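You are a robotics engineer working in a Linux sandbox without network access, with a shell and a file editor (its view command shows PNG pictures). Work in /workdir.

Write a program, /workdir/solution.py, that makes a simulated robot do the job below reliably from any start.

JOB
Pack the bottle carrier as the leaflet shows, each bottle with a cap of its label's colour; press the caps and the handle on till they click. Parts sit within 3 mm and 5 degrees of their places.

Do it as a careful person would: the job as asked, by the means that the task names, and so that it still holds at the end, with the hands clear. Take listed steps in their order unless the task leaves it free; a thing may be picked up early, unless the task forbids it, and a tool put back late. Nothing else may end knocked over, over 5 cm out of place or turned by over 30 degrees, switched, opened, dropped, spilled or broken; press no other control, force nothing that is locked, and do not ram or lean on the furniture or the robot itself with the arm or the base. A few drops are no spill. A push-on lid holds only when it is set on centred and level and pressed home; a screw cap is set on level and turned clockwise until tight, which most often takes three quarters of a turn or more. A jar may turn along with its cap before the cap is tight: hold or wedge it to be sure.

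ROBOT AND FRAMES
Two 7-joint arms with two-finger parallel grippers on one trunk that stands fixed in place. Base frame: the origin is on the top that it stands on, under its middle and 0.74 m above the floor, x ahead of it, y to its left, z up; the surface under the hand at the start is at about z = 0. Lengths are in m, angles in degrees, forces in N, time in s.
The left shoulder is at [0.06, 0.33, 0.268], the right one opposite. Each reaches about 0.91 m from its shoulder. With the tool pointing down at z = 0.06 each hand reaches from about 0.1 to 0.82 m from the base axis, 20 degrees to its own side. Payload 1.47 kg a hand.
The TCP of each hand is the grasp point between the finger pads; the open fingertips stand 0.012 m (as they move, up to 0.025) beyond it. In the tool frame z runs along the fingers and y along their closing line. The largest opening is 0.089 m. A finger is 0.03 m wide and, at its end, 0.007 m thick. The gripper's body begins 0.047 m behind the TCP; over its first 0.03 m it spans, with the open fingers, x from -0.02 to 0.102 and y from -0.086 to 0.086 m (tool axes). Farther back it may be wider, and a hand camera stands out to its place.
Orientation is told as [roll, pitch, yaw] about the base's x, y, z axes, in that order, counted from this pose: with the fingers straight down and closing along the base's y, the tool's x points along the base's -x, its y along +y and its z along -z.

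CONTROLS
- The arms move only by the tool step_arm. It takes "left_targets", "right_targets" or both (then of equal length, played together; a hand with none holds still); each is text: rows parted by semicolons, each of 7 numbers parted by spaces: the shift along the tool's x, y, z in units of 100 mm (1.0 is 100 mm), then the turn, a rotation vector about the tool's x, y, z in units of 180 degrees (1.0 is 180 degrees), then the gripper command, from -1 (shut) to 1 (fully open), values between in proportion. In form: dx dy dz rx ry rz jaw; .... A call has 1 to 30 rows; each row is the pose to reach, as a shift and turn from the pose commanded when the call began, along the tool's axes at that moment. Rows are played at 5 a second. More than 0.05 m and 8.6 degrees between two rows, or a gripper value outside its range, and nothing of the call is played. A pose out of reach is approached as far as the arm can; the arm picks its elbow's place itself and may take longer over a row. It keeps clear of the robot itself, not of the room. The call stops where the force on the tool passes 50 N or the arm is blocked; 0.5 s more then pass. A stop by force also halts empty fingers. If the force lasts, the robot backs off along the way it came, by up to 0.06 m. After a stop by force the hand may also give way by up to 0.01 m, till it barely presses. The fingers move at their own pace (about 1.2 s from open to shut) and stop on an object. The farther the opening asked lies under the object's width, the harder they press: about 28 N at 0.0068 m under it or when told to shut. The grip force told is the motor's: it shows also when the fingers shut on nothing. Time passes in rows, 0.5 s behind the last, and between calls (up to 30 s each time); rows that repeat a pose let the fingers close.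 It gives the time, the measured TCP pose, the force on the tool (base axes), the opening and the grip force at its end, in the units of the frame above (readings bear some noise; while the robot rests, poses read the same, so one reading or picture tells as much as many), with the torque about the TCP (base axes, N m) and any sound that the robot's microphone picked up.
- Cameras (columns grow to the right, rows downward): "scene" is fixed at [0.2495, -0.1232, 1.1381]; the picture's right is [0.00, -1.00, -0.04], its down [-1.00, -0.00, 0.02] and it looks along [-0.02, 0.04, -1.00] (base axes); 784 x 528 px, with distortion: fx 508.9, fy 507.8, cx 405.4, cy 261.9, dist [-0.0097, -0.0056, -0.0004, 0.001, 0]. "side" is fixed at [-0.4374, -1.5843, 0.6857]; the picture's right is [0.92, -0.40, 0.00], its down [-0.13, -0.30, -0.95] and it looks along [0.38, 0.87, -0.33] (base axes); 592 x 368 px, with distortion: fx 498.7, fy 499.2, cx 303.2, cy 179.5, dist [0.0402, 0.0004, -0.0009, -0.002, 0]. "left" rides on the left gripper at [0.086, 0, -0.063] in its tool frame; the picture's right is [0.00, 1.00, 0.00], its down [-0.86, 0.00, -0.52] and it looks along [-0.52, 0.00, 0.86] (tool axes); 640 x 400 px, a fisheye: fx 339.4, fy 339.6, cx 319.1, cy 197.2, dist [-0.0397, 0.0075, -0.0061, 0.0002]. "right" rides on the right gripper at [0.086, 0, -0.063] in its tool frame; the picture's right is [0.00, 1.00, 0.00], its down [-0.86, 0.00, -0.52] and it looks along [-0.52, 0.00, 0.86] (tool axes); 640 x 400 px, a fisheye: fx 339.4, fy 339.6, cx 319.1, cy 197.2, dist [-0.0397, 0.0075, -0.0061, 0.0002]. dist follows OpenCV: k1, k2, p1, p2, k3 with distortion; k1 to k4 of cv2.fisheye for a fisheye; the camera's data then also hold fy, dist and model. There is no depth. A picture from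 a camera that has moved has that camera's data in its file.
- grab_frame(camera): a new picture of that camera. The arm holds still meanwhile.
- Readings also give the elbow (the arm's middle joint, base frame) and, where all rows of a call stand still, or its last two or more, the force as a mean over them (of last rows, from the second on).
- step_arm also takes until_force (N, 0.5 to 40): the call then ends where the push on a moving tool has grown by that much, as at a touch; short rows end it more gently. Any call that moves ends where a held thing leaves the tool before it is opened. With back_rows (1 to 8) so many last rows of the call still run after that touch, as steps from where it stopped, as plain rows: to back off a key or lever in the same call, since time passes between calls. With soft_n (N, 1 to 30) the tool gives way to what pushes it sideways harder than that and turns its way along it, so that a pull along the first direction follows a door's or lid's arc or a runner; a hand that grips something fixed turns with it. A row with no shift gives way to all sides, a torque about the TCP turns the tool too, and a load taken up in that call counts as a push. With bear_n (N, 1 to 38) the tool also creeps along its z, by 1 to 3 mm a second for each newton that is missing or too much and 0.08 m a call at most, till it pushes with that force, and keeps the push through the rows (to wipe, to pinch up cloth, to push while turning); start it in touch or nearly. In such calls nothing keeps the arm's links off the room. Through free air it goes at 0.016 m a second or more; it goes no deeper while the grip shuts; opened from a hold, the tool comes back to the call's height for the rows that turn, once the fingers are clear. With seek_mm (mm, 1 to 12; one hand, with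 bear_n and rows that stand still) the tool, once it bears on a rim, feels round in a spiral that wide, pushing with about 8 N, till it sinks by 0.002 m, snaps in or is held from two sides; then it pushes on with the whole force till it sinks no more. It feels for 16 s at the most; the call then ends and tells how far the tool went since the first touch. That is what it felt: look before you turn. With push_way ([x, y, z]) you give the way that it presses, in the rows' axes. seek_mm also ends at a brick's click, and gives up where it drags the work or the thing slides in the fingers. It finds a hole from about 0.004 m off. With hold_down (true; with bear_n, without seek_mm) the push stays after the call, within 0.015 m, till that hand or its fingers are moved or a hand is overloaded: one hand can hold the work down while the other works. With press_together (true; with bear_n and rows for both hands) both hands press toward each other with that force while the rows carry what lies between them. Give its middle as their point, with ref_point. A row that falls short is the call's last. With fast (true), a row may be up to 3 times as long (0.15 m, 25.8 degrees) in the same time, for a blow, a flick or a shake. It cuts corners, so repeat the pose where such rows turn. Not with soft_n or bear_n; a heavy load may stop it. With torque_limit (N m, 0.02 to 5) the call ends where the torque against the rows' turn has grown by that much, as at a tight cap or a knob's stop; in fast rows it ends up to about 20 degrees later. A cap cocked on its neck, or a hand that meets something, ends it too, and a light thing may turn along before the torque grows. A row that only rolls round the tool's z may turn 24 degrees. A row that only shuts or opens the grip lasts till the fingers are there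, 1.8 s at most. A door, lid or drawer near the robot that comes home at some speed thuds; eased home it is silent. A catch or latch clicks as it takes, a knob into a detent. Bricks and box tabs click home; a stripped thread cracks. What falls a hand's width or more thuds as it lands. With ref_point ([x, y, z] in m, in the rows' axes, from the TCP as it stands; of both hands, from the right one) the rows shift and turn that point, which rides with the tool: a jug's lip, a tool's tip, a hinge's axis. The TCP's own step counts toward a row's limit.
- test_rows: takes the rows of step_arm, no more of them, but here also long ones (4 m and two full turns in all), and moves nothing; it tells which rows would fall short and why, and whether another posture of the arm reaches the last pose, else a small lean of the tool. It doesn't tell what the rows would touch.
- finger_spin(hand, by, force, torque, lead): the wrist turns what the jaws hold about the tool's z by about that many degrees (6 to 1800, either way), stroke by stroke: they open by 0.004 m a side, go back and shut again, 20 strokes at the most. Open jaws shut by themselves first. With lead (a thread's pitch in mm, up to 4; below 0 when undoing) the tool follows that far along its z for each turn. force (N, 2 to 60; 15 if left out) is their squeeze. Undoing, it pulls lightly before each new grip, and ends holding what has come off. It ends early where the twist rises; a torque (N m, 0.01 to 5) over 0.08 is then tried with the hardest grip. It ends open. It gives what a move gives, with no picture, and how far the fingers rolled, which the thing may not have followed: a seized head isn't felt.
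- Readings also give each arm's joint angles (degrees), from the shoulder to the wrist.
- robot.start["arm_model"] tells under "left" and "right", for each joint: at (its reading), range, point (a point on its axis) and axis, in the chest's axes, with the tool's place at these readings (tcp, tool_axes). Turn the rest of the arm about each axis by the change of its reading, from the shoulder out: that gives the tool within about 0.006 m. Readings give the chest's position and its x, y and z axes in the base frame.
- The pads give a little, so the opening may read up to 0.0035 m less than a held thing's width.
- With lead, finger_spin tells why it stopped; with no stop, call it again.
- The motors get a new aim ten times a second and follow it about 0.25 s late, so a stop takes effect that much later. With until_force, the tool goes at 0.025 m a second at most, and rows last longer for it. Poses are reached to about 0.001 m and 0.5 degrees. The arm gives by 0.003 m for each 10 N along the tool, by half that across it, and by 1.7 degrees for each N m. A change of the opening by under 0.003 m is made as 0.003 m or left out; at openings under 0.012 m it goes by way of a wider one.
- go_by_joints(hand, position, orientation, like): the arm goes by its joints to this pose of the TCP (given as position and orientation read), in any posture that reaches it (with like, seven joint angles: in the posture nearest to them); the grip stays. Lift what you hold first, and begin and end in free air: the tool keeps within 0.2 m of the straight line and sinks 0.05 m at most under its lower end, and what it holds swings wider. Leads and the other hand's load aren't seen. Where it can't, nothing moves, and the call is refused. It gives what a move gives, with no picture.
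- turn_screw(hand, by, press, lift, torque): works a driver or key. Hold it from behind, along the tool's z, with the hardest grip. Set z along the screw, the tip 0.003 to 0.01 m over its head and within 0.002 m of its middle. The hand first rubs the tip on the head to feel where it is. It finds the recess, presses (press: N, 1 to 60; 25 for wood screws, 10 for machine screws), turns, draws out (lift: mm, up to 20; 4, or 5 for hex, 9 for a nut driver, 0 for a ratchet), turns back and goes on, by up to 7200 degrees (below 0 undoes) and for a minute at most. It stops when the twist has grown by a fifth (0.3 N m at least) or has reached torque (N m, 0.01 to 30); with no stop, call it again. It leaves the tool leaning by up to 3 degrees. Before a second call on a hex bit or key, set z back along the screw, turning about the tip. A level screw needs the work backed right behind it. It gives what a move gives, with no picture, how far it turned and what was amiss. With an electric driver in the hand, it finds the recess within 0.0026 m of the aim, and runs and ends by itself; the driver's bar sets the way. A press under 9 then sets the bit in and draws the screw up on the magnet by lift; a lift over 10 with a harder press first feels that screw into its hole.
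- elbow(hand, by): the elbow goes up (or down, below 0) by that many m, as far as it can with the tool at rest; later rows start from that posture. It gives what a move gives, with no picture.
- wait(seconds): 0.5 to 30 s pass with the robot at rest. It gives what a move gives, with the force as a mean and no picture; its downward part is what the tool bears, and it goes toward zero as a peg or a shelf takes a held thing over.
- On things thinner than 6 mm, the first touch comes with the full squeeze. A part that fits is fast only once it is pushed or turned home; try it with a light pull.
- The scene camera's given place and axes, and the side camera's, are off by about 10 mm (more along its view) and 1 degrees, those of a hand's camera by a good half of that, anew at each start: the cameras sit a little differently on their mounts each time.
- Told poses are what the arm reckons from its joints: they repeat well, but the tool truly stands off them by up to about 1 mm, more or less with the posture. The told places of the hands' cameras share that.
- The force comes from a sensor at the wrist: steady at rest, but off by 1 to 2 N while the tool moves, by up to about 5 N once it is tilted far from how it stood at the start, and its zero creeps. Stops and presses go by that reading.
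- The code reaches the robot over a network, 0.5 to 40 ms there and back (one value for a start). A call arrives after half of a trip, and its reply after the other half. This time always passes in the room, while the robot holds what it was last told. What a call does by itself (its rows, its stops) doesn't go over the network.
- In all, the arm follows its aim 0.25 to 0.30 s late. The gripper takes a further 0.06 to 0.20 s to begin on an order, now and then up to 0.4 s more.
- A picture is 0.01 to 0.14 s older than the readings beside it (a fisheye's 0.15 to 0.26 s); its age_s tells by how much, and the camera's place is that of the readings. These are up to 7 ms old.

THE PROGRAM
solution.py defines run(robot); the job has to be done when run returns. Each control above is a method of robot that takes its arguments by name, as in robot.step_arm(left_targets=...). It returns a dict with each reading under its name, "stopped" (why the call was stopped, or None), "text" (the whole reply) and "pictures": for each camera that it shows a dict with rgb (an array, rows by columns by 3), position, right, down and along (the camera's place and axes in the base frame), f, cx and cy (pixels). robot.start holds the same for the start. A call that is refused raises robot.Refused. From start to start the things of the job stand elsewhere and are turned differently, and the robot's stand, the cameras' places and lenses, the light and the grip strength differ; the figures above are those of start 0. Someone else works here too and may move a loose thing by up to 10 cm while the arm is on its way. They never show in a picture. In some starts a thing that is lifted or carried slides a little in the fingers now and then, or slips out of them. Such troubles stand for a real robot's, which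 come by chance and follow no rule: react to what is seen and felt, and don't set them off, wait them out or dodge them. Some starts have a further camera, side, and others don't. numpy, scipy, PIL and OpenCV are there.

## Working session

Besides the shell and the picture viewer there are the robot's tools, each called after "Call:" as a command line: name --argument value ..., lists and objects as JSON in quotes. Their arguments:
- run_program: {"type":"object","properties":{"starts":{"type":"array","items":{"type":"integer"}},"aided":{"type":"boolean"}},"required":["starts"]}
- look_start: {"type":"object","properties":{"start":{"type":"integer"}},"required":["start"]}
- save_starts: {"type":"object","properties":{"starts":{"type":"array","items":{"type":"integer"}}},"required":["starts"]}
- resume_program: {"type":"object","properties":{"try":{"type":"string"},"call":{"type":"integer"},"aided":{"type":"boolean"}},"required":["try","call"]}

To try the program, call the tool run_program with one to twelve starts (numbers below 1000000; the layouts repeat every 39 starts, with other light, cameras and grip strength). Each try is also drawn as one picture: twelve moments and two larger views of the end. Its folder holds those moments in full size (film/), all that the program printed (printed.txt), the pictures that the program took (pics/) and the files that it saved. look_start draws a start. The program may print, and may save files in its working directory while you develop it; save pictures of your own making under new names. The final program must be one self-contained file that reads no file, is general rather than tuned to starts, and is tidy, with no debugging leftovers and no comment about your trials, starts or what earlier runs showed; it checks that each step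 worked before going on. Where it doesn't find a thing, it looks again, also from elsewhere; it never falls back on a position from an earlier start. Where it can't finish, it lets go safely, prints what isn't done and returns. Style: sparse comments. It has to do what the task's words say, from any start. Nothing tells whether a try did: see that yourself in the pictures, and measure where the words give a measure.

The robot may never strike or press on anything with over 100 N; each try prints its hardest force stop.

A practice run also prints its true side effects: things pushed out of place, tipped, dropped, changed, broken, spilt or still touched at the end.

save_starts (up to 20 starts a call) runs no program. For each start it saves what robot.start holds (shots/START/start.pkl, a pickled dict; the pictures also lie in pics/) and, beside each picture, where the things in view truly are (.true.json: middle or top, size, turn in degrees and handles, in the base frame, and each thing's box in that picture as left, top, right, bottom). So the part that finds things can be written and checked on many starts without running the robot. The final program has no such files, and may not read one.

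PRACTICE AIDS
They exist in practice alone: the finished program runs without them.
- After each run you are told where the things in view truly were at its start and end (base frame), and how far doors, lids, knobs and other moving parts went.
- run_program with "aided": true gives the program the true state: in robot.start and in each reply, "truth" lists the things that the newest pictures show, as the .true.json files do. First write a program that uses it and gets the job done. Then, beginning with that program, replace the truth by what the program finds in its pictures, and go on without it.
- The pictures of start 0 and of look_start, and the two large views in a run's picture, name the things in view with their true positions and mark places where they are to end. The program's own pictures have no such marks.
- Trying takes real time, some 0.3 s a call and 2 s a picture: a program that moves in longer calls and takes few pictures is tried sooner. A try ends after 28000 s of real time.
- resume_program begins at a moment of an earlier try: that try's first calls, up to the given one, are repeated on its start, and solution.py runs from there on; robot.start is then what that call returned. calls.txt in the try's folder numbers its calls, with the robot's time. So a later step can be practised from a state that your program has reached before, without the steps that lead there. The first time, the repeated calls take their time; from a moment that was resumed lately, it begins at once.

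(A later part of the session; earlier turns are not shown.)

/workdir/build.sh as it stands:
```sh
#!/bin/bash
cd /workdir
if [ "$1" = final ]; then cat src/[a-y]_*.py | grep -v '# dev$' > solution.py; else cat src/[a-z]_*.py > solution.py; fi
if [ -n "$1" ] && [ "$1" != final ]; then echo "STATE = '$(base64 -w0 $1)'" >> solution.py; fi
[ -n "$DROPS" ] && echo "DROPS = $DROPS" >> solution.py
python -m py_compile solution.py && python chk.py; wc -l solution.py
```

```bash
cd /workdir; cat src/f_reach.py src/g_arm.py
```

```text
# ---------------------------------------------------------------- room for the arms

FLIP = turn(EX, 180)
SHOULDER = {"left": np.array([0.06, 0.33, 0.268]), "right": np.array([0.06, -0.33, 0.268])}
OVER = 0.2  # what is carried passes this high
APART = 0.17  # between the middles of the two arms
PITCHES = (0, -10, 10, -20, 20, -30, 30, 40, 50)
OPEN = 0.015  # how much wider than a part the fingers stand
Grip = collections.namedtuple("Grip", "along low width")  # low: how far down a part the fingertips go
GRIP = {"long": Grip([0.039], 0.038, 0.005), "short": Grip([0.025], 0.04, 0.005), "bottle": Grip([0], 0.1045, 0.019),
        "cap": Grip([0, *both(0.007)], 0.008, 0.024), "handle": Grip([0.028, 0.06, -0.06, *both(0.087)], 0.003, 0.024)}
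# The tool's pose in the frame of the part: G when it is held, and approach before the fingers close and turn it into line.
Hold = collections.namedtuple("Hold", "cost G width approach")


def fixtures(hand):
    """The robot's mast and the feet of its arms, as that hand meets them."""
    found = [Thing("mast", parts=[Rod(0.053, (0, 0.08), None), Box((-0.12, 0.072), both(0.031), (0.08, 0.1), None)]),
             Thing("pole", T=shift(z=0.1) @ turn(EY, -22), parts=[Rod(0.02, (0, 0.6), None)])]
    for side, p in SHOULDER.items():
        foot = [Rod(0.065, (0, 0.015), None), Rod(0.05, (0, 0.17), None), Box((-0.1, 0), both(0.03), (0, 0.05), None),
                Rod(0.055 if side == hand else 0.11, (0.17, 0.33), None)]
        found.append(Thing("foot", T=shift(*p[:2]), parts=foot))
    return found


@functools.lru_cache
def hand_shape(gap):
    """The room that a hand takes, with its way back along the tool."""
    end, half = tip(gap) + 0.0024, gap / 2
    spans = [(both(0.015), (s * half, s * (half + wide)), end - back)
             for s in (-1, 1) for wide, back in ((0.007, 0), (0.0135, 0.012))]
    spans += [(both(0.012), both(half + 0.025), end - 0.036), (both(0.008), both(max(half + 0.05, 0.059)), end - 0.046),
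              (both(0.025), both(0.05), -0.044), (both(0.038), both(0.05), -0.075),
              ((-0.057, 0), both(0.017), -0.078), ((0.069, 0.108), both(0.018), -0.046),
              ((0, 0.1), both(0.018), -0.07), (both(0.045), both(0.05), -0.14)]
    return [Box(x, y, (z, -0.3), None) for x, y, z in spans]


def holds_for(kind, tipped):
    """The ways to hold a part as it rests; a fallen one so that the hand can tip it back."""
    if not tipped:
        grip = GRIP[kind]
        for (rank, along), pitch in itertools.product(enumerate(grip.along), PITCHES):
            a = np.radians(pitch)
            up = grip.low + 0.008 * np.cos(a) + (0.008 if kind == "bottle" else 0.015) * abs(np.sin(a))
            G = shift(along, 0, up) @ FLIP @ turn(EY, pitch) @ shift(z=0.008 - tip(grip.width))
            yield Hold(abs(pitch) / 20 + 1.5 * rank, G, grip.width, G)
            if kind == "cap" and abs(pitch) < 35 and not along:
                high = shift(z=0.007) @ G
                for roll in both(20):
                    yield Hold(abs(pitch) / 20 + 2, high, grip.width, shift(z=0.021) @ turn(EX, roll) @ shift(z=-0.021) @ high)
        return
    rest = rests_of(kind)[tipped]
    foot = apply(rest.T, Thing(kind).cloud)[:, 0].min()
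    for lean, side in itertools.product((30, 45, 60, 15, 0), (1, -1)):
        a = np.radians(lean)
        ends = shift(foot + rest.low_next + 0.015 * np.cos(a), 0, rest.low + 0.015 * np.sin(a))
        tool = ends @ turn(EZ, 90 - 90 * side) @ FLIP @ turn(EY, -side * lean) @ shift(z=-tip(rest.width))
        upright = 90 - lean if side > 0 else lean - 90
        G = inv(rest.T) @ tool
        cost = lean / 60 + 3 * (not -35 < upright < 65)
        yield Hold(cost, G, rest.width, G)
        if kind in HALF and tipped == 2:
            other_end = inv(rest.T) @ turn(EZ, 180) @ tool
            yield Hold(cost, turn(EZ, 180) @ other_end, rest.width, other_end)


def copies(kind, T):
    """The poses in which a thing at T looks the same and has the same side up."""
    poses = [T @ turn(EZ, a) for a in range(0, 360, 15 if kind in ("bottle", "cap") else 180)]
    return [F for F in poses if F[2, :3] @ T[2, :3] > 0.99]


def bearing(hand, T):
    """A tool pose as radius, azimuth and height about the shoulder, the wrist's turn and the tool's pitch."""
    d = T[:2, 3] - SHOULDER[hand][:2]
    azimuth, yaw = np.degrees([np.arctan2(d[1], d[0]), np.arctan2(T[0, 1], -T[1, 1])])
    pitch = np.degrees(np.arctan2(T[2, 0], -T[2, 2]))
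    return np.array([np.hypot(*d), azimuth, T[2, 3], (yaw - azimuth + 180) % 360 - 180, pitch])


def at_bearing(hand, r, azimuth, z, wrist=0.0, pitch=0.0):
    return shift(*SHOULDER[hand][:2]) @ turn(EZ, azimuth) @ planar(r, 0, wrist, z) @ FLIP @ turn(EY, pitch)


def limbs(hand, T):
    """About where the wrist and the raised elbow are, from the shoulder."""
    behind = T[:3, 3] - 0.247 * T[:3, 2] - SHOULDER[hand]
    out = unit(behind * (1, 1, 0))
    wrist = behind - 0.076 * unit(out - T[:3, 2] * (out @ T[:3, 2]))
    d = np.linalg.norm(wrist)
    rise = np.arctan2(wrist[2], wrist @ out) + np.arccos(np.clip((d * d - 0.0346) / (0.5954 * d), -1, 1))
    return wrist, 0.298 * (np.cos(rise) * out + np.sin(rise) * EZ)


def bones(hand, T):
    """Points along an arm: five down to the wrist, then five on the hand."""
    wrist, elbow = limbs(hand, T)
    arm = SHOULDER[hand] + [elbow / 2, elbow, (2 * elbow + wrist) / 3, (elbow + 2 * wrist) / 3, wrist]
    return np.r_[arm, apply(T, [(0, 0, -0.24), (0, 0, -0.15), (0, 0, -0.06), (0, 0, 0.03), (0.1, 0, -0.06)])]


def spacing(A, B):
    return np.linalg.norm(A[:, None] - B, axis=-1).min()


def strain(hand, T):
    """How awkward a pose is for an arm: from 0, and infinite out of reach."""
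    r, azimuth, _, wrist, _ = bearing(hand, T)
    span = np.linalg.norm(limbs(hand, T)[0])
    if not 0.108 < span < 0.643 or abs(wrist) > 165 or abs(azimuth) > 135 or r < 0.095:
        return np.inf
    return (0.5 * (wrist / 120) ** 2 + 4 * ramp(abs(wrist), 125, 165) + 1.5 * ramp(span, 0.18, 0.108)
            + 1.5 * ramp(span, 0.59, 0.643) + ramp(abs(azimuth), 90, 135))


def cheapest(options, extra):
    """Yields (cost, option) from the cheapest on; extra gives a further cost that is slow to work out."""
    heap = [(cost, i, False, option) for i, (cost, option) in enumerate(options) if np.isfinite(cost)]
    heapq.heapify(heap)
    while heap:
        cost, i, whole, option = heapq.heappop(heap)
        if whole:
            yield cost, option
        elif np.isfinite(cost := cost + extra(option)):
            heapq.heappush(heap, (cost, i, True, option))


class Room:
    """What one arm has to keep clear of."""

    def __init__(self, hand, things, wall, bumps):
        self.hand, self.wall, self.bumps = hand, wall, bumps
        self.goods = np.concatenate([np.zeros((1, 3))] + [apply(t.T, t.cloud) for t in things])
        self.cloud = np.concatenate([self.goods] + [apply(t.T, t.cloud) for t in fixtures(hand)])

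    def free(self, poses, gap, load=None):
        """The least clearance of the hand and its load over these poses."""
        lo, hi = np.min(poses, 0)[:3, 3], np.max(poses, 0)[:3, 3]
        cloud = self.cloud[((self.cloud > lo - (0.22, 0.22, 0.16)) & (self.cloud < hi + (0.22, 0.22, 0.4))).all(1)]
        least, hand = 0.03, hand_shape(round(gap, 3))
        for T in poses:
            lowest = min(apply(T, box.mid)[2] - np.abs(T[2, :3]) @ box.half for box in hand)
            least = min(least, clearance(hand, T, cloud), lowest + 0.004)
            if load:
                least = min(least, clearance(load.parts, T @ load.T, cloud))
            if abs(T[2, 0]) > 0.7:
                forearm = bones(self.hand, T)[2:6]
                least = min(least, spacing(forearm, self.goods) - 0.07, forearm[:, 2].min() - 0.09)
        return least

    def off_wall(self, T):
        points = bones(self.hand, T)
        sideways = unit(np.cross(EZ, points[4] - SHOULDER[self.hand])) @ self.wall[:3, 1]
        thickness = 0.055 + abs(sideways) * np.r_[0.05, 0.085, 0.11, 0.11, 0.07, np.zeros(5)]
        return (-apply(inv(self.wall), points)[:, 1] - thickness).min()

    def strain(self, T):
        """Adds the nearness of the wall, of the other arm's shoulder and of poses in which the arm was blocked."""
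        off_wall = self.off_wall(T)
        off_shoulder = spacing(bones(self.hand, T)[:, :2], SHOULDER[self.hand][:2] * (1, -1))
        if off_wall < -0.035 or off_shoulder < 0.16:
            return np.inf
        bumps = sum(ramp(far, 0.15, 0.06) * ramp(turned, 50, 20) for far, turned in (apart(T, B) for B in self.bumps))
        return strain(self.hand, T) + 4 * (ramp(off_wall, 0.04, -0.035) + ramp(off_shoulder, 0.26, 0.18) + bumps)

    def visits(self, ways, gap, costs=itertools.repeat(0)):
        """Yields (cost, way) for the straight ways (pose above, pose at the work) that the hand can go."""
        def risk(way):
            straight = np.allclose(unit(way[1][:3, 3] - way[0][:3, 3]), way[1][:3, 2], atol=0.02)
            room = self.free([blend(*way, s) for s in ((1,) if straight else (1, 0.85, 0.7, 0.5, 0.25, 0))], gap)
            return np.inf if room < 0.001 else 4 * ramp(room, 0.006, 0.001) + ramp(room, 0.02, 0.006)

        return cheapest([(cost + max(map(self.strain, way)), way) for way, cost in zip(ways, costs)], risk)


def way_down(T, lift):
    return shift(z=lift) @ T, T


def way_to_take(thing, G):
    """Straight down to a divider or a fallen part, else along the tool; from where the part is lifted clear."""
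    T, lift = thing.T @ G, OVER - apply(thing.T, thing.cloud)[:, 2].min()
    return way_down(T, lift) if thing.tipped or thing.kind in HALF else (T @ shift(z=lift / T[2, 2]), T)


# ---------------------------------------------------------------- moving an arm

DETOURS = ((0.7, 0.25), (0.7, 0.3), (0.5, 0.25), (0.6, 0.33), (0.4, 0.25), (0.45, 0.4), (0.3, 0.25), (0.3, 0.42),
           (0.3, 0.54), (0.2, 0.6))  # greatest radius and least height of a swing round the shoulder


def straight(A, B, step=0.04):
    far, turned = apart(A, B)
    n = int(max(1, np.ceil(far / step), np.ceil(turned / 7.5)))
    return [blend(A, B, (i + 1) / n) for i in range(n)]


class Trouble(Exception):
    """A step did not go as planned."""


class Blocked(Trouble):
    """An arm ran against something."""

    def __init__(self, text, hand, where):
        super().__init__(text)
        self.hand, self.where = hand, where


class Arm:
    def __init__(self, robot, hand):
        self.robot, self.hand, self.reply = robot, hand, robot.start
        self.aim, self.opening = self.pose, self.gap
        self.mount = Guess(np.eye(4), (0.004, 0.004, 0.009, 0.5, 0.5, 0.5))
        self.load = self.sighting = self.way = self.other = None
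        self.parked = False
        self.snaps = self.failures = 0
        self.sense = np.sign(np.array(robot.start["arm_model"][hand]["axis"])[:, 2])

    @property
    def pose(self):
        return read_pose(self.reply, self.hand)

    @property
    def gap(self):
        return self.reply[self.hand + "_finger_gap"]

    @property
    def joints(self):
        return np.array(self.reply[self.hand + "_joint angles"])

    @property
    def wrench(self):
        return np.r_[self.reply[self.hand + "_wrist_force"], self.reply[self.hand + "_wrist_torque"]]

    @property
    def bearing(self):
        """Where the tool is aimed, with the wrist's turn counted on the side that its joint is on."""
        b = bearing(self.hand, self.aim)
        b[3] += 360 * np.round((self.sense[6] * self.joints[6] - b[3]) / 360)
        return b

    def call(self, control, **arguments):
        try:
            return getattr(self.robot, control)(**arguments)
        except self.robot.Refused as refusal:
            raise Trouble(f"{control} was refused: {refusal}")

    def rows(self, path):
        jaw = np.clip(self.opening / 0.0444 - 1, -1, 1)
        moves = [to_vec(inv(self.aim) @ T) for T in path]
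        for last, v in zip(moves, moves[1:]):
            if np.linalg.norm(v[3:] - last[3:]) > np.pi:  # past half a turn, keep turning the same way
                v[3:] -= 2 * np.pi * unit(v[3:])
        text = "; ".join(" ".join(f"{x:.5f}" for x in (*v[:3] * 10, *v[3:] / np.pi, jaw)) for v in moves)
        return {self.hand + "_targets": text}

    def play(self, path, **options):
        """Runs along the poses; tells whether a touch ended it."""
        self.parked = False
        for first in range(0, len(path), 30):
            part = path[first:first + 30]
            self.reply = self.call("step_arm", **self.rows(part), **options)
            self.snaps += any(sound in str(self.reply.get("heard")) for sound in ("snap", "click"))
            stopped = self.reply["stopped"]
            if stopped and "row's line" in stopped:
                ends = [self.aim] + part
                line = [blend(A, B, s) for A, B in zip(ends, ends[1:]) for s in np.linspace(0, 1, 81)]
                self.aim = min(line, key=lambda T, p=self.pose[:3, 3]: np.linalg.norm(T[:3, 3] - p))
                return True
            if stopped:
                self.aim, text = self.pose, f"the {self.hand} arm {stopped}"
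                raise Blocked(text, self.hand, self.aim) if "blocked" in stopped else Trouble(text)
            self.aim = part[-1]
        return False

    def line(self, T, step=0.04, **options):
        return self.play(straight(self.aim, T, step), **options)

    def arrive(self):
        """In free air the hand has to be where it is aimed."""
        wanted = self.aim
        for _ in range(2):
            far, turned = apart(self.pose, wanted)
            if far < 0.003 and turned < 1.5:
                return
            self.aim = self.pose
            self.line(wanted)
        if apart(self.pose, wanted)[0] > 0.003 or apart(self.pose, wanted)[1] > 1.5:
            self.aim = self.pose
            raise Trouble(f"the {self.hand} hand fell short")

    def move(self, T):
        self.line(T)
        self.arrive()

    def feel(self, T, force, step=0.04):
        """Turns to T where it is, then goes there gently; tells whether it touched on the way."""
        turned = pose(self.aim[:3, 3], T[:3, :3])
        if apart(self.aim, turned)[1] > 0.3:
            self.line(turned)
        self.aim = turned
        return self.line(T, step, until_force=force)

    def land(self, T, force, step, expected):
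        """Feels down toward T. The force on a moving tool is noisy, so a touch above the expected height is felt again."""
        for _ in range(8):
            before = self.pose[2, 3]
            if not self.feel(T, force, step):
                return False
            if self.pose[2, 3] < expected or self.pose[2, 3] > before - 0.0008:
                break
        return True

    def lower(self, T):
        if self.feel(T, 6):
            raise Trouble(f"the {self.hand} hand met something on its way down")
        self.arrive()

    def grip(self, opening):
        self.opening = opening
        self.play([self.aim])

    def look(self):
        self.reply = self.call("wait", seconds=0.5)  # a picture is older than its readings
        picture = self.call("grab_frame", camera=self.hand)["pictures"][self.hand]
        self.shot = Shot(picture, self.mount, self.hand, self.pose, self.gap)
        return self.shot

    def preview(self, T):
        """The camera as it would stand with the tool at T."""
        shot = copy.copy(self.shot)
        shot.base, shot.gap, shot.error = T, self.gap, Guess(np.eye(4), (0,) * 6)
        return shot

    def holds(self, width):
        return max(width - 0.004, 0.002) < self.gap < width + 0.004

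    def off_other(self, path):
        """How far the arm stays from the other one."""
        return spacing(np.concatenate([bones(self.hand, T) for T in path]), bones(self.other.hand, self.other.aim))

    def can_play(self, path):
        if self.off_other(path[-2:]) < APART:
            return False
        keep = np.unique(np.linspace(len(path) - 1, 0, min(len(path), 30)).round().astype(int))
        return "fall short" not in self.call("test_rows", **self.rows([path[i] for i in keep]))["text"]

    def route(self, T, room):
        """Poses that lead round the shoulder to T, clear of everything; None if there is no such way."""
        a, b = self.bearing, bearing(self.hand, T)
        plans = [[a, b]] if min(a[0], b[0]) > 0.26 or np.abs(a - b)[[1, 3]].max() < 15 else []
        pairs = sorted(itertools.product(DETOURS, repeat=2), key=lambda pair: pair[0] != pair[1])
        for pair, lean in itertools.product(pairs, (1, 0)):
            via = [(min(max(p[0], 0.28), far), p[1], max(min(a[2], b[2]), high), p[3], lean * p[4])
                   for p, (far, high) in zip((a, b), pair)]
            plans.append([a, *np.array(via), b])
        ends = room.free([self.aim, T], self.gap, self.load)
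        margin, gap = min(0.015, ends - 0.2 * abs(ends)), min(APART, 0.95 * self.off_other([self.aim]))
        ample = min(0.04, room.off_wall(self.aim), room.off_wall(T)) - 0.01
        least, best = min(ample, 0), None
        for knots in plans:
            path = straight(self.aim, at_bearing(self.hand, *a))
            for p, q in zip(knots, knots[1:]):
                d = np.abs(q - p)
                length = np.linalg.norm([d[0], np.radians(d[1]) * max(p[0], q[0]), d[2]])
                n = int(np.ceil(max(length / 0.04, np.hypot((q - p)[[1, 3]].sum(), d[4]) / 7.5, d[3] / 12)))
                path += [at_bearing(self.hand, *(p + (q - p) * (i + 1) / n)) for i in range(n)]
            path += straight(path[-1], T)
            spans = [np.linalg.norm(limbs(self.hand, P)[0]) for P in path]
            if max(spans) > max(0.643, spans[0]) or self.off_other(path) < gap:
                continue
            if (off_wall := min(map(room.off_wall, path))) >= least and room.free(path, self.gap, self.load) >= margin:
                if off_wall >= ample:
                    return path
                least, best = off_wall + 0.005, path
        return best

    def travel(self, path, room):
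        """Follows a route. The elbow drifts sideways in a swing, so it is raised again, more often near the wall."""
        swing = 15 if min(map(room.off_wall, path)) < 0.12 else 50
        start, passed = self.bearing[1], [self.aim] + path
        for _, leg in itertools.groupby(path, lambda T: abs(bearing(self.hand, T)[1] - start) // swing):
            try:
                self.play(list(leg))
            except Blocked:
                here = min(range(len(passed)), key=lambda i: np.dot(apart(passed[i], self.aim), (1, 0.005)))
                back = passed[max(here - 5, 0):max(here, 1)][::-1]
                self.play(straight(self.aim, back[0]) + back[1:])
                raise
            if np.linalg.norm(self.reply[self.hand + "_elbow"] - bones(self.hand, self.aim)[1]) > 0.04 + 0.001 * swing:
                self.reply = self.call("elbow", hand=self.hand, by=0.3)
        self.arrive()

    def untwist(self, room):
        """Passing a straight shoulder or wrist can leave the arm in a mirrored posture with little range; undoes that."""
        if np.abs(self.joints[[2, 4]]).max() < 95:
            return

        def cost(azimuth):
            T = at_bearing(self.hand, 0.36, azimuth, 0.42)
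            tight = ramp(room.off_wall(T), 0.15, -0.05) + ramp(self.off_other([T]), 0.3, 0.1)
            return tight + abs(azimuth - self.bearing[1]) / 200

        self.line(shift(z=max(0.38 - self.aim[2, 3], 0)) @ self.aim)
        for azimuth in sorted(range(-90, 91, 15), key=cost)[:3]:
            T, like = at_bearing(self.hand, 0.36, azimuth, 0.42), [float(self.sense[0] * azimuth), -25, 0, 110, 0, 80, 0]
            try:
                self.reply = self.call("go_by_joints", hand=self.hand, position=T[:3, 3].tolist(),
                                       orientation=angles_of(T), like=like)
            except Trouble:  # with a load there may be no way; the arm then works on as it is
                say("refused", azimuth)  # dev
                continue
            self.aim = T
            return self.arrive()

    def back_out(self):
        """Leaves the work by the way it came."""
        if self.way:
            (top, low), self.way = self.way, None
            rise = top[2, 3] - self.aim[2, 3]
            if rise > 0.002:
                self.move(shift(*(top - low)[:3, 3] * rise / (top - low)[2, 3]) @ self.aim)
```

```bash
cd /workdir; sleep 420; cat mock.out | cut -c1-170
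```

```text
 0 ok rows 2674 wall 0.038 apart 0.17 60s r30 r0 r0 r0 r0 l0 l-20 l0 l0 r0 r-10 r-20 r-30 r0 r-30 r0
 1 ok rows 2739 wall 0.033 apart 0.22 57s r30 r-10 r0 r10 r30 r0 r0 r0 l0 r-20 r-30 r0 r0 r0 r0 r0
 2 ok rows 2582 wall 0.031 apart 0.20 53s r10 r-20 r-20 r-10 r-10 r0 r0 r0 r0 r-10 r-20 r0 r0 r0 r-10 r-10
 3 ok rows 2475 wall 0.049 apart 0.27 39s r30 l0 l0 l0 l0 l0 l0 l0 l-10 l0 l-20 l0 l0 l0 l0 l0
 4 ok rows 2649 wall 0.074 apart 0.24 51s r30 r0 r-20 r0 l0 r0 l0 l0 l-20 r0 r-20 r0 r0 r0 r-20 r0
 5 ok rows 2623 wall 0.062 apart 0.20 52s r30 l0 l0 l0 l0 l0 l0 l0 l-10 l0 l0 l0 r0 r-10 r-20 l0
 6 ok rows 2546 wall 0.046 apart 0.21 52s r30 r0 r0 l0 l-10 l10 l-10 l0 l-10 l0 r0 r0 r-10 r0 r0 l0
 7 ok rows 2552 wall 0.052 apart 0.24 51s r30 r0 r0 l-10 l-10 l0 l0 l0 l-10 l0 l0 l-10 l-10 r0 r0 l0
 8 ok rows 2467 wall 0.054 apart 0.20 56s r30 r0 r0 r0 l0 l-10 l-10 l0 l0 l0 l0 r0 r-30 r0 r-20 l0
 9 ok rows 2607 wall 0.035 apart 0.22 55s r30 l0 l0 l0 l-10 l0 l0 l0 l0 l0 r-10 r-10 r-30 r0 r0 r0
10 ok rows 2932 wall 0.014 apart 0.17 68s l30 l30* r-0 l30* r-0 r0 r-10 r0 r10 r0 r10 r0 l20 l10 r20 r10 r10 r10
11 ok rows 2670 wall 0.040 apart 0.27 52s l30 l0 l0 l0 l-10 l0 l0 l0 l-10 l0 r-20 r0 r-20 r0 r0 l0
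12 ok rows 2716 wall 0.084 apart 0.19 54s l30 l-10 l-20 l0 l0 l-10 l-20 l0 l0 l-10 l-20 l-10 l0 l-10 l0 l0
13 ok rows 2542 wall 0.130 apart 0.26 63s r30 r0 r0 r0 r0 r0 l0 l0 l-20 l0 l0 r-20 r-20 r-10 r-30 r20
```

```bash
cd /workdir; ./build.sh
```

```text
unused U in surface
unused across in divider_shape
unused lean in route
unused uv in colour_order
unused on_top in free_spots
unused cloud in free_spots
unused low in go_over_spot
unused wanted in make_room
unused seat in clear_seat
unused ok in look
2348 solution.py
```

Call:
run_program --starts '[126,165,205,95,96,97]'

```text
start 126: the program ran to its end; ended at 1152 s after 741 calls; force stops 0; side effects: none; picture: runs/055_start126/film.png
truly, at the start (base frame, m): wooden bottle carrier middle [0.167, 0.04, 0.089], turned -174.0 degrees; long divider middle [0.371, -0.225, 0.038], turned -94.0 degrees; short divider middle [0.291, -0.219, 0.038], turned -94.0 degrees; short divider middle [0.331, -0.222, 0.038], turned -94.0 degrees; oil bottle middle [0.21, 0.29, 0.063], turned -90.0 degrees; oil bottle middle [0.228, 0.423, 0.063], turned -180.0 degrees; vinegar bottle middle [0.457, 0.294, 0.063], turned -130.0 degrees; vinegar bottle middle [0.232, -0.075, 0.063], turned 44.0 degrees; must bottle middle [0.309, -0.04, 0.063], turned -147.0 degrees; must bottle middle [0.178, 0.164, 0.063], turned -72.0 degrees; green bottle cap middle [0.223, -0.281, 0.014], turned 9.0 degrees; green bottle cap middle [0.34, -0.102, 0.014], turned -6.0 degrees; red bottle cap middle [0.173, -0.324, 0.014], turned -179.0 degrees; red bottle cap middle [0.161, -0.138, 0.014], turned 82.0 degrees; blue bottle cap middle [0.416, -0.017, 0.014], turned -160.0 degrees; blue bottle cap middle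 [0.359, -0.352, 0.014], turned 142.0 degrees
truly, at the end (base frame, m): wooden bottle carrier middle [0.167, 0.04, 0.089], turned -174.0 degrees; long divider middle [0.167, 0.04, 0.038], turned -175.0 degrees; short divider middle [0.192, 0.042, 0.038], turned -84.0 degrees; short divider middle [0.143, 0.037, 0.038], turned -84.0 degrees; oil bottle middle [0.218, 0.02, 0.071], turned 155.0 degrees; oil bottle middle [0.214, 0.068, 0.071], turned 123.0 degrees; vinegar bottle middle [0.164, 0.063, 0.071], turned -109.0 degrees; vinegar bottle middle [0.169, 0.014, 0.071], turned 20.0 degrees; must bottle middle [0.121, 0.011, 0.071], turned -126.0 degrees; must bottle middle [0.117, 0.059, 0.071], turned -155.0 degrees; green bottle cap middle [0.218, 0.02, 0.124], turned 46.0 degrees; green bottle cap middle [0.214, 0.068, 0.124], turned 1.0 degrees; red bottle cap middle [0.169, 0.014, 0.124], turned 171.0 degrees; red bottle cap middle [0.164, 0.063, 0.124], turned 58.0 degrees; blue bottle cap middle [0.121, 0.011, 0.124], turned 161.0 degrees; blue bottle cap middle [0.117, 0.059, 0.124], turned 163.0 degrees
handle: the right arm stopped in row 5 (right hand): the held thing left the tool; the commanded pose is now the measured one
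The handle fell
The carrier is packed.

start 165: the program ran to its end; ended at 1090 s after 698 calls; force stops 0; side effects: none; picture: runs/055_start165/film.png
truly, at the start (base frame, m): wooden bottle carrier middle [0.167, 0.04, 0.089], turned -174.0 degrees; long divider middle [0.371, -0.225, 0.038], turned -94.0 degrees; short divider middle [0.291, -0.219, 0.038], turned -94.0 degrees; short divider middle [0.331, -0.222, 0.038], turned -94.0 degrees; oil bottle middle [0.21, 0.29, 0.063], turned -90.0 degrees; oil bottle middle [0.228, 0.423, 0.063], turned -180.0 degrees; vinegar bottle middle [0.457, 0.294, 0.063], turned -130.0 degrees; vinegar bottle middle [0.232, -0.075, 0.063], turned 44.0 degrees; must bottle middle [0.309, -0.04, 0.063], turned -147.0 degrees; must bottle middle [0.178, 0.164, 0.063], turned -72.0 degrees; green bottle cap middle [0.223, -0.281, 0.014], turned 9.0 degrees; green bottle cap middle [0.34, -0.102, 0.014], turned -6.0 degrees; red bottle cap middle [0.173, -0.324, 0.014], turned -179.0 degrees; red bottle cap middle [0.161, -0.138, 0.014], turned 82.0 degrees; blue bottle cap middle [0.416, -0.017, 0.014], turned -160.0 degrees; blue bottle cap middle [0.359, -0.352, 0.014], turned 142.0 degrees
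truly, at the end (base frame, m): wooden bottle carrier middle [0.168, 0.041, 0.089], turned -174.0 degrees; long divider middle [0.168, 0.041, 0.038], turned -174.0 degrees; short divider middle [0.192, 0.043, 0.038], turned -84.0 degrees; short divider middle [0.144, 0.038, 0.038], turned -84.0 degrees; oil bottle middle [0.219, 0.021, 0.071], turned 156.0 degrees; oil bottle middle [0.214, 0.07, 0.071], turned 126.0 degrees; vinegar bottle middle [0.166, 0.065, 0.071], turned -108.0 degrees; vinegar bottle middle [0.171, 0.016, 0.071], turned 20.0 degrees; must bottle middle [0.117, 0.059, 0.071], turned 129.0 degrees; must bottle middle [0.122, 0.01, 0.071], turned -35.0 degrees; green bottle cap middle [0.219, 0.021, 0.124], turned 45.0 degrees; green bottle cap middle [0.214, 0.07, 0.124], turned 0.0 degrees; red bottle cap middle [0.171, 0.016, 0.124], turned 172.0 degrees; red bottle cap middle [0.166, 0.065, 0.124], turned 62.0 degrees; blue bottle cap middle [0.122, 0.01, 0.124], turned 161.0 degrees; blue bottle cap middle [0.117, 0.059, 0.124], turned 163.0 degrees
The carrier is packed.

start 205: the program ran to its end; ended at 301 s after 210 calls; force stops 0; side effects: none; picture: runs/055_start205/film.png
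truly, at the start (base frame, m): wooden bottle carrier middle [0.575, -0.057, 0.089], turned -75.0 degrees; long divider middle [0.756, 0.134, 0.038], turned -25.0 degrees; short divider middle [0.723, 0.061, 0.038], turned -25.0 degrees; short divider middle [0.74, 0.098, 0.038], turned -25.0 degrees; oil bottle middle [0.334, -0.205, 0.063], turned -29.0 degrees; oil bottle middle [0.27, 0.171, 0.063], turned -80.0 degrees; vinegar bottle middle [0.136, -0.01, 0.063], turned 97.0 degrees; vinegar bottle middle [0.528, -0.205, 0.063], turned -7.0 degrees; must bottle middle [0.453, 0.152, 0.063], turned 166.0 degrees; must bottle middle [0.432, 0.081, 0.063], turned 140.0 degrees; green bottle cap middle [0.842, 0.209, 0.014], turned 139.0 degrees; green bottle cap middle [0.415, 0.002, 0.014], turned 128.0 degrees; red bottle cap middle [0.699, 0.004, 0.014], turned 140.0 degrees; red bottle cap middle [0.792, -0.17, 0.014], turned -43.0 degrees; blue bottle cap middle [0.721, -0.059, 0.014], turned 112.0 degrees; blue bottle cap middle [0.73, -0.151, 0.014], turned 29.0 degrees
truly, at the end (base frame, m): wooden bottle carrier middle [0.575, -0.057, 0.089], turned -75.0 degrees; long divider middle [0.782, 0.174, 0.007], turned -12.0 degrees; short divider middle [0.723, 0.061, 0.038], turned -25.0 degrees; short divider middle [0.74, 0.098, 0.038], turned -25.0 degrees; oil bottle middle [0.334, -0.205, 0.063], turned -29.0 degrees; oil bottle middle [0.27, 0.171, 0.063], turned -80.0 degrees; vinegar bottle middle [0.136, -0.01, 0.063], turned 97.0 degrees; vinegar bottle middle [0.528, -0.205, 0.063], turned -7.0 degrees; must bottle middle [0.453, 0.152, 0.063], turned 166.0 degrees; must bottle middle [0.432, 0.081, 0.063], turned 140.0 degrees; green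 bottle cap middle [0.29, -0.035, 0.014], turned 139.0 degrees; green bottle cap middle [0.415, 0.002, 0.014], turned 128.0 degrees; red bottle cap middle [0.699, 0.004, 0.014], turned 140.0 degrees; red bottle cap middle [0.792, -0.17, 0.014], turned -43.0 degrees; blue bottle cap middle [0.721, -0.059, 0.014], turned 112.0 degrees; blue bottle cap middle [0.73, -0.151, 0.014], turned 29.0 degrees
long divider: the left arm stopped in row 5 (left hand): the held thing left the tool; the commanded pose is now the measured one
long divider: the left arm stopped in row 1 (left hand): the held thing left the tool; the commanded pose is now the measured one
The long divider fell
long divider: no hand can take the long divider
long divider: no hand can take the long divider
long divider: no hand can take the long divider
long divider: no hand can take the long divider
long divider: no hand can take the long divider
long divider: no hand can take the long divider
long divider: no hand can take the long divider
Stopped: the long divider failed too often
Not done: long divider, short divider, short divider, green bottle, green bottle, red bottle, red bottle, blue bottle, blue bottle

start 95: the program ran to its end; ended at 1010 s after 667 calls; force stops 0; side effects: none; picture: runs/055_start95/film.png
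truly, at the start (base frame, m): wooden bottle carrier middle [0.364, -0.406, 0.089], turned -139.0 degrees; long divider middle [0.641, -0.362, 0.038], turned -76.0 degrees; short divider middle [0.564, -0.382, 0.038], turned -76.0 degrees; short divider middle [0.602, -0.372, 0.038], turned -76.0 degrees; oil bottle middle [0.171, -0.34, 0.063], turned 10.0 degrees; oil bottle middle [0.205, -0.096, 0.063], turned 24.0 degrees; vinegar bottle middle [0.095, -0.22, 0.063], turned -82.0 degrees; vinegar bottle middle [0.465, -0.183, 0.063], turned 6.0 degrees; must bottle middle [0.021, -0.127, 0.063], turned -101.0 degrees; must bottle middle [0.321, -0.066, 0.063], turned -85.0 degrees; green bottle cap middle [0.734, -0.567, 0.014], turned -144.0 degrees; green bottle cap middle [0.374, -0.694, 0.014], turned -30.0 degrees; red bottle cap middle [0.475, -0.504, 0.014], turned 87.0 degrees; red bottle cap middle [0.386, -0.588, 0.014], turned 91.0 degrees; blue bottle cap middle [0.344, -0.294, 0.014], turned 110.0 degrees; blue bottle cap middle [0.415, -0.256, 0.014], turned -29.0 degrees
truly, at the end (base frame, m): wooden bottle carrier middle [0.368, -0.406, 0.089], turned -139.0 degrees; long divider middle [0.369, -0.406, 0.038], turned 41.0 degrees; short divider middle [0.35, -0.422, 0.038], turned -49.0 degrees; short divider middle [0.387, -0.39, 0.038], turned -49.0 degrees; oil bottle middle [0.316, -0.42, 0.071], turned 68.0 degrees; oil bottle middle [0.347, -0.456, 0.071], turned -24.0 degrees; vinegar bottle middle [0.352, -0.387, 0.071], turned 153.0 degrees; vinegar bottle middle [0.385, -0.424, 0.071], turned 16.0 degrees; must bottle middle [0.39, -0.356, 0.071], turned 92.0 degrees; must bottle middle [0.422, -0.392, 0.071], turned -60.0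 degrees; green bottle cap middle [0.316, -0.42, 0.124], turned 156.0 degrees; green bottle cap middle [0.347, -0.456, 0.124], turned -9.0 degrees; red bottle cap middle [0.352, -0.387, 0.124], turned 113.0 degrees; red bottle cap middle [0.385, -0.424, 0.124], turned 132.0 degrees; blue bottle cap middle [0.39, -0.356, 0.124], turned -13.0 degrees; blue bottle cap middle [0.422, -0.392, 0.124], turned -16.0 degrees
handle: the handle did not go in
The carrier is packed.

start 96: the program ran to its end; ended at 947 s after 623 calls; force stops 0; side effects: none; picture: runs/055_start96/film.png
truly, at the start (base frame, m): wooden bottle carrier middle [0.333, -0.071, 0.089], turned -5.0 degrees; long divider middle [0.469, -0.431, 0.038], turned -110.0 degrees; short divider middle [0.394, -0.404, 0.038], turned -110.0 degrees; short divider middle [0.431, -0.417, 0.038], turned -110.0 degrees; oil bottle middle [0.135, 0.123, 0.063], turned 37.0 degrees; oil bottle middle [0.228, 0.149, 0.063], turned 49.0 degrees; vinegar bottle middle [0.24, 0.054, 0.063], turned 46.0 degrees; vinegar bottle middle [0.338, 0.088, 0.063], turned 35.0 degrees; must bottle middle [0.521, 0.194, 0.063], turned -95.0 degrees; must bottle middle [0.172, 0.226, 0.063], turned 138.0 degrees; green bottle cap middle [0.415, -0.201, 0.014], turned -40.0 degrees; green bottle cap middle [0.182, -0.444, 0.014], turned 139.0 degrees; red bottle cap middle [0.285, -0.221, 0.014], turned 165.0 degrees; red bottle cap middle [0.186, -0.387, 0.014], turned 114.0 degrees; blue bottle cap middle [0.355, -0.3, 0.014], turned 18.0 degrees; blue bottle cap middle [0.285, -0.491, 0.014], turned -175.0 degrees
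truly, at the end (base frame, m): wooden bottle carrier middle [0.334, -0.071, 0.089], turned -4.0 degrees; long divider middle [0.334, -0.071, 0.038], turned 176.0 degrees; short divider middle [0.31, -0.069, 0.038], turned -94.0 degrees; short divider middle [0.359, -0.073, 0.038], turned -94.0 degrees; oil bottle middle [0.286, -0.044, 0.071], turned -28.0 degrees; oil bottle middle [0.283, -0.091, 0.071], turned 59.0 degrees; vinegar bottle middle [0.333, -0.095, 0.071], turned 86.0 degrees; vinegar bottle middle [0.337, -0.047, 0.071], turned -14.0 degrees; must bottle middle [0.382, -0.098, 0.071], turned -40.0 degrees; must bottle middle [0.385, -0.051, 0.071], turned 134.0 degrees; green bottle cap middle [0.283, -0.091, 0.124], turned -44.0 degrees; green bottle cap middle [0.286, -0.044, 0.124], turned -144.0 degrees; red bottle cap middle [0.333, -0.095, 0.124], turned 177.0 degrees; red bottle cap middle [0.337, -0.047, 0.124], turned -174.0 degrees; blue bottle cap middle [0.385, -0.051, 0.124], turned 29.0 degrees; blue bottle cap middle [0.382, -0.098, 0.124], turned -104.0 degrees
green cap: the green cap is not where it was
The carrier is packed.

start 97: the program ran to its end; ended at 925 s after 613 calls; force stops 0; side effects: none; picture: runs/055_start97/film.png
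truly, at the start (base frame, m): wooden bottle carrier middle [0.295, 0.05, 0.089], turned -90.0 degrees; long divider middle [0.403, -0.184, 0.038], turned -77.0 degrees; short divider middle [0.325, -0.202, 0.038], turned -77.0 degrees; short divider middle [0.364, -0.193, 0.038], turned -77.0 degrees; oil bottle middle [0.394, 0.143, 0.063], turned -5.0 degrees; oil bottle middle [0.226, 0.224, 0.063], turned 50.0 degrees; vinegar bottle middle [0.113, 0.09, 0.063], turned -40.0 degrees; vinegar bottle middle [0.304, 0.291, 0.063], turned -11.0 degrees; must bottle middle [0.091, 0.221, 0.063], turned 13.0 degrees; must bottle middle [0.523, 0.208, 0.063], turned -108.0 degrees; green bottle cap middle [0.193, -0.078, 0.014], turned -29.0 degrees; green bottle cap middle [0.417, 0.085, 0.014], turned 167.0 degrees; red bottle cap middle [0.332, -0.092, 0.014], turned -24.0 degrees; red bottle cap middle [0.322, -0.298, 0.014], turned 49.0 degrees; blue bottle cap middle [0.144, -0.175, 0.014], turned -52.0 degrees; blue bottle cap middle [0.422, -0.011, 0.014], turned -36.0 degrees
truly, at the end (base frame, m): wooden bottle carrier middle [0.296, 0.05, 0.089], turned -90.0 degrees; long divider middle [0.297, 0.05, 0.038], turned -90.0 degrees; short divider middle [0.297, 0.074, 0.038], turned 180.0 degrees; short divider middle [0.297, 0.025, 0.038], turned -180.0 degrees; oil bottle middle [0.272, 0.098, 0.071], turned -5.0 degrees; oil bottle middle [0.32, 0.098, 0.071], turned 21.0 degrees; vinegar bottle middle [0.272, 0.049, 0.071], turned -70.0 degrees; vinegar bottle middle [0.321, 0.049, 0.071], turned -41.0 degrees; must bottle middle [0.321, 0.0, 0.071], turned 133.0 degrees; must bottle middle [0.272, 0.0, 0.071], turned 148.0 degrees; green bottle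 cap middle [0.32, 0.098, 0.124], turned -43.0 degrees; green bottle cap middle [0.272, 0.098, 0.124], turned 122.0 degrees; red bottle cap middle [0.321, 0.049, 0.124], turned 51.0 degrees; red bottle cap middle [0.272, 0.049, 0.124], turned 124.0 degrees; blue bottle cap middle [0.321, 0.0, 0.124], turned -51.0 degrees; blue bottle cap middle [0.272, 0.0, 0.124], turned -5.0 degrees
The carrier is packed.
```

```bash
cd /workdir; cat mock.out | tail -n +15 | cut -c1-150; cat lg2.sh; head -c 6000 runs/055_start205/log.txt | cut -c1-200; ls runs/055_start205
```

```text
14 ok rows 2730 wall 0.071 apart 0.26 67s r30 r0 r0 r0 l0 l0 l0 r0 r0 r0 r-30 r0 r-20 r-10 r-30 l-10* l0
15 ok rows 2528 wall 0.075 apart 0.25 67s r30 r0 r0 r0 r-10 r0 r0 r0 r0 r0 r-10 r-30 r-10 r0 r0 r0
16 ok rows 2633 wall 0.069 apart 0.24 47s l30 l0 l0 l0 l0 l0 l0 l0 l-10 l0 l-10 l0 l-20 l0 l0 l-30
17 ok rows 2364 wall 0.031 apart 0.19 78s r30 r0 r0 r0 r-20 r0 r10 r0 r30 r0 r10 r0 r0 r0 r0 r0
18 ok rows 2502 wall 0.050 apart 0.26 112s r30 r0 r0 l0 l0 l0 l0 l0 l0 l0 r-20 r0 r-20 r0 r0 r-10
19 ok rows 2520 wall 0.040 apart 0.25 93s r30 r0 r0 r0 l0 l0 l0 l0 l-20 l0 l0 r0 r10 r0 r-20 l0
20 ok rows 2683 wall 0.049 apart 0.21 82s r30 r-10 r-20 r0 r0 r0 r0 r-10 r-10 r0 r0 r0 r-10 r-10 r-30 r0
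21 ok rows 2658 wall 0.061 apart 0.27 85s r30 r0 r0 r0 r0 r0 r0 l0 l-10 l0 r-10 r0 r0 r-10 r-20 l20
22 ok rows 2529 wall 0.043 apart 0.20 90s r30 r0 r-20 r0 r0 r0 r0 r-10 r0 r0 r-30 r0 r-10 r0 r-20 r-10
23 ok rows 2727 wall 0.047 apart 0.27 89s r30 r0 l0 l0 l0 l0 l0 l0 l0 l0 r0 r0 l-10 r0 l0 l-10
24 ok rows 2538 wall 0.031 apart 0.20 67s r30 r0 r0 l0 l-20 l0 l0 l0 l0 l0 r-10 r0 r-30 r0 r0 l0
25 ok rows 2617 wall 0.052 apart 0.23 86s r30 r0 l0 l0 l0 l0 l0 l0 l-20 r-20 r-10 r0 r0 r-10 r-30 l0
26 ok rows 2640 wall 0.049 apart 0.19 64s r30 r-10 r-20 r0 r-10 r-10 r-20 r0 r0 r0 r-10 r-10 r-10 r-10 r-10 r0
27 ok rows 2691 wall 0.076 apart 0.28 76s r30 r0 r-10 r0 l0 r0 l-10 l0 l0 r0 r-30 r0 r-10 r0 r0 l-20
28 ok rows 2559 wall 0.090 apart 0.24 88s r30 r0 l0 l0 l0 l0 l-20 l0 l0 l0 l-30 l-10 l-20 r0 r-10 l0
29 ok rows 2579 wall 0.063 apart 0.26 85s r30 r0 r0 r0 l-10 l0 l0 l0 l0 l0 r0 r-20 r-30 r0 r-10 l0
30 ok rows 2435 wall 0.112 apart 0.24 79s r30 r0 r0 r0 l0 l0 l0 l0 l0 l0 r0 r-10 r-20 r0 r0 r0
31 ok rows 2550 wall 0.063 apart 0.22 105s r30 l0 l0 l0 l-10 l0 l-20 l0 l0 r0 r20 r-10 r-30 r0 r-10 r10
32 ok rows 2498 wall 0.106 apart 0.27 89s r30 r0 r0 l0 l0 l0 l0 l0 l0 l-10 r-10 r0 r0 r0 r0 l0
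33 ok rows 2810 wall -0.007 apart 0.19 91s l30 l-20 l0 l-20 l-30 l-10 l-20 l0 l-10 l-20 l-30 l-10 l-20 l0 l-10 l30
34 ok rows 2630 wall 0.080 apart 0.25 97s r30 r0 r0 r0 l0 l0 l0 l0 l-10 r0 r-20 r0 r-20 r0 l-10 l0
35 ok rows 2486 wall 0.058 apart 0.25 62s l30 l0 l0 l0 l0 l0 l-10 l0 l0 l0 l0 l0 l0 l0 l-10 l-20
36 ok rows 2587 wall 0.048 apart 0.28 87s r30 r0 r-20 r0 r0 r0 l0 l0 l-20 l0 r0 r-20 r0 r-10 r-10 r10
37 ok rows 2666 wall 0.035 apart 0.22 80s r30 l0 l0 l0 l-20 l0 l0 l-10 l-20 l0 l0 l0 r-10 r0 l-20 l0
38 ok rows 2557 wall 0.061 apart 0.24 46s l10 l0 l-20 l0 l0 l0 l0 l-10 l0 l0 l0 l0 l-10 l0 l0 l0
#!/bin/bash
grep -vE "elbow|push|check_load|measure carrier|go_to_seat|DEV DROP|left the fingers|\] pack |grip 0\.0|grip 0 0.0 |heard snap" /workdir/runs/$(printf %03d $1)_start$2*/log.txt | sed -n "${3:-1,90}p" | cut -c1-${4:-160}
[4 t3 p2] see left +lea(557,229) +car(578,-60) +rac(746,94) +gbot(335,-209) +rbot(531,-212) +bbot(434,80) +bbot(455,151) +gcap(416,0) +rcap(703,-2) +bcap(725,-62)
[8 t10 p4] see right +gbot(272,172)
[9 t10 p5] see None +rbot(130,-12) +gcap(837,205) +rcap(787,-174) +bcap(724,-155) +han(109,128)
[26 t36 p7] see left ~gcap(846,210)11 ~rcap(795,-170)9 ~bcap(732,-151)8
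[30 t41 p8] see left ~gbot(263,180)9
[38 t51 p10] see left ~rcap(699,3)9
[38 t51 p10] calibrate left [-0.61 -0.58 15.88  0.59  0.49  0.23] [574.87 -57.09   0.     0.     0.   105.07]
[46 t70 p10]    elbow right 0.3 [-0.0189, -0.5609, 0.4389]
[48 t71 p11] see right ~gbot(267,173)8
[51 t77 p11]    elbow right 0.3 [-0.081, -0.3539, 0.529]
[54 t81 p12] see right ~gbot(334,-202)9 ~gcap(419,3)10
[66 t97 p14] see right ~rbot(128,-6)12
[69 t102 p14]    elbow right 0.3 [0.225, -0.3011, 0.5139]
[71 t103 p15] calibrate right [ 7.63  0.28  5.04  0.01  0.67 -0.62] [574.71 -56.66   0.     0.     0.   105.04]
[71 t103 p15] prepare ('green', 'red', 'blue') lea(557,229) car(575,-57) rac(740,97) gbot(329,-206) rbot(526,-207) bbot(429,84) bbot(452,157) gcap(413,4) rcap(698,3) bcap(719,-60) gbot(267,173) rbot(1
[71 t103 p15] pack long divider
[82 t124 p16] go_over ===== long divider left lon(755,135) direct [  0.75 -16.07   0.07  -8.65  30.  ]
[86 t132 p17] measure long divider [ 0.21 -0.32 -0.02 -0.02 -0.   -0.07]
[89 t136 p17] grip 0 0.0048 26.2
[89 t136 p17] slot ('long', 0.04) False
[90 t138 p17] !! long divider: the left arm stopped in row 5 (left hand): the held thing left the tool; the commanded pose is now the measured one
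[90 t138 p17] pack long divider
[91 t139 p17] !! long divider: the left arm stopped in row 1 (left hand): the held thing left the tool; the commanded pose is now the measured one
[91 t139 p17] pack long divider
[92 t140 p17] grip 0 0.0 22.7
[92 t140 p17] !! The long divider fell
[96 t142 p18] see left +lon^^(775,145)
[108 t161 p21] go_over ===== green cap left gcap(841,209) INDIRECT [ 0.78 -8.9   0.04  8.84 30.  ]
[112 t173 p22] measure green cap [-0.28 -0.08  0.64 -0.    0.    0.  ]
[115 t177 p22] grip 0 0.023 28.1
[123 t187 p23] check_load 0.87 [-11.76  -0.02  34.79  -0.02 -30.04  -0.01] 0.023
[126 t201 p23] grip 0.039 0.0384 0.1
[127 t203 p23] set_down gcap(290,-35) [  0.43 -58.61   0.24  58.61  30.04]
[134 t210 p24] !! long divider: no hand can take the long divider
[134 t210 p24] pack long divider
[146 t223 p27] !! long divider: no hand can take the long divider
[146 t223 p27] pack long divider
[158 t237 p30] !! long divider: no hand can take the long divider
[158 t237 p30] pack long divider
[170 t251 p33] !! long divider: no hand can take the long divider
[170 t251 p33] pack long divider
[182 t264 p36] !! long divider: no hand can take the long divider
[182 t264 p36] pack long divider
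[194 t278 p39] !! long divider: no hand can take the long divider
[194 t278 p39] pack long divider
[206 t292 p42] !! long divider: no hand can take the long divider
[206 t292 p42] !! Stopped: the long divider failed too often
[210 t301 p42] !! Not done: long divider, short divider, short divider, green bottle, green bottle, red bottle, red bottle, blue bottle, blue bottle, green cap, green cap, red cap, red cap, blue cap, 
[210 t301 p42] end cpu 81
calls.txt
film
film.png
log.txt
pics
printed.txt
s001.pkl
s002.pkl
s003.pkl
s004.pkl
s007.pkl
s008.pkl
s009.pkl
s010.pkl
s011.pkl
s012.pkl
s013.pkl
s014.pkl
s015.pkl
s016.pkl
s017.pkl
s018.pkl
s019.pkl
s020.pkl
s021.pkl
s022.pkl
s023.pkl
s024.pkl
s025.pkl
s026.pkl
s027.pkl
s028.pkl
s029.pkl
s030.pkl
s031.pkl
s032.pkl
s033.pkl
s034.pkl
s035.pkl
s036.pkl
s037.pkl
s038.pkl
s039.pkl
s040.pkl
s041.pkl
s042.pkl
solution.py
state134.pkl
state146.pkl
state158.pkl
state170.pkl
state182.pkl
state194.pkl
state71.pkl
state90.pkl
state91.pkl
```

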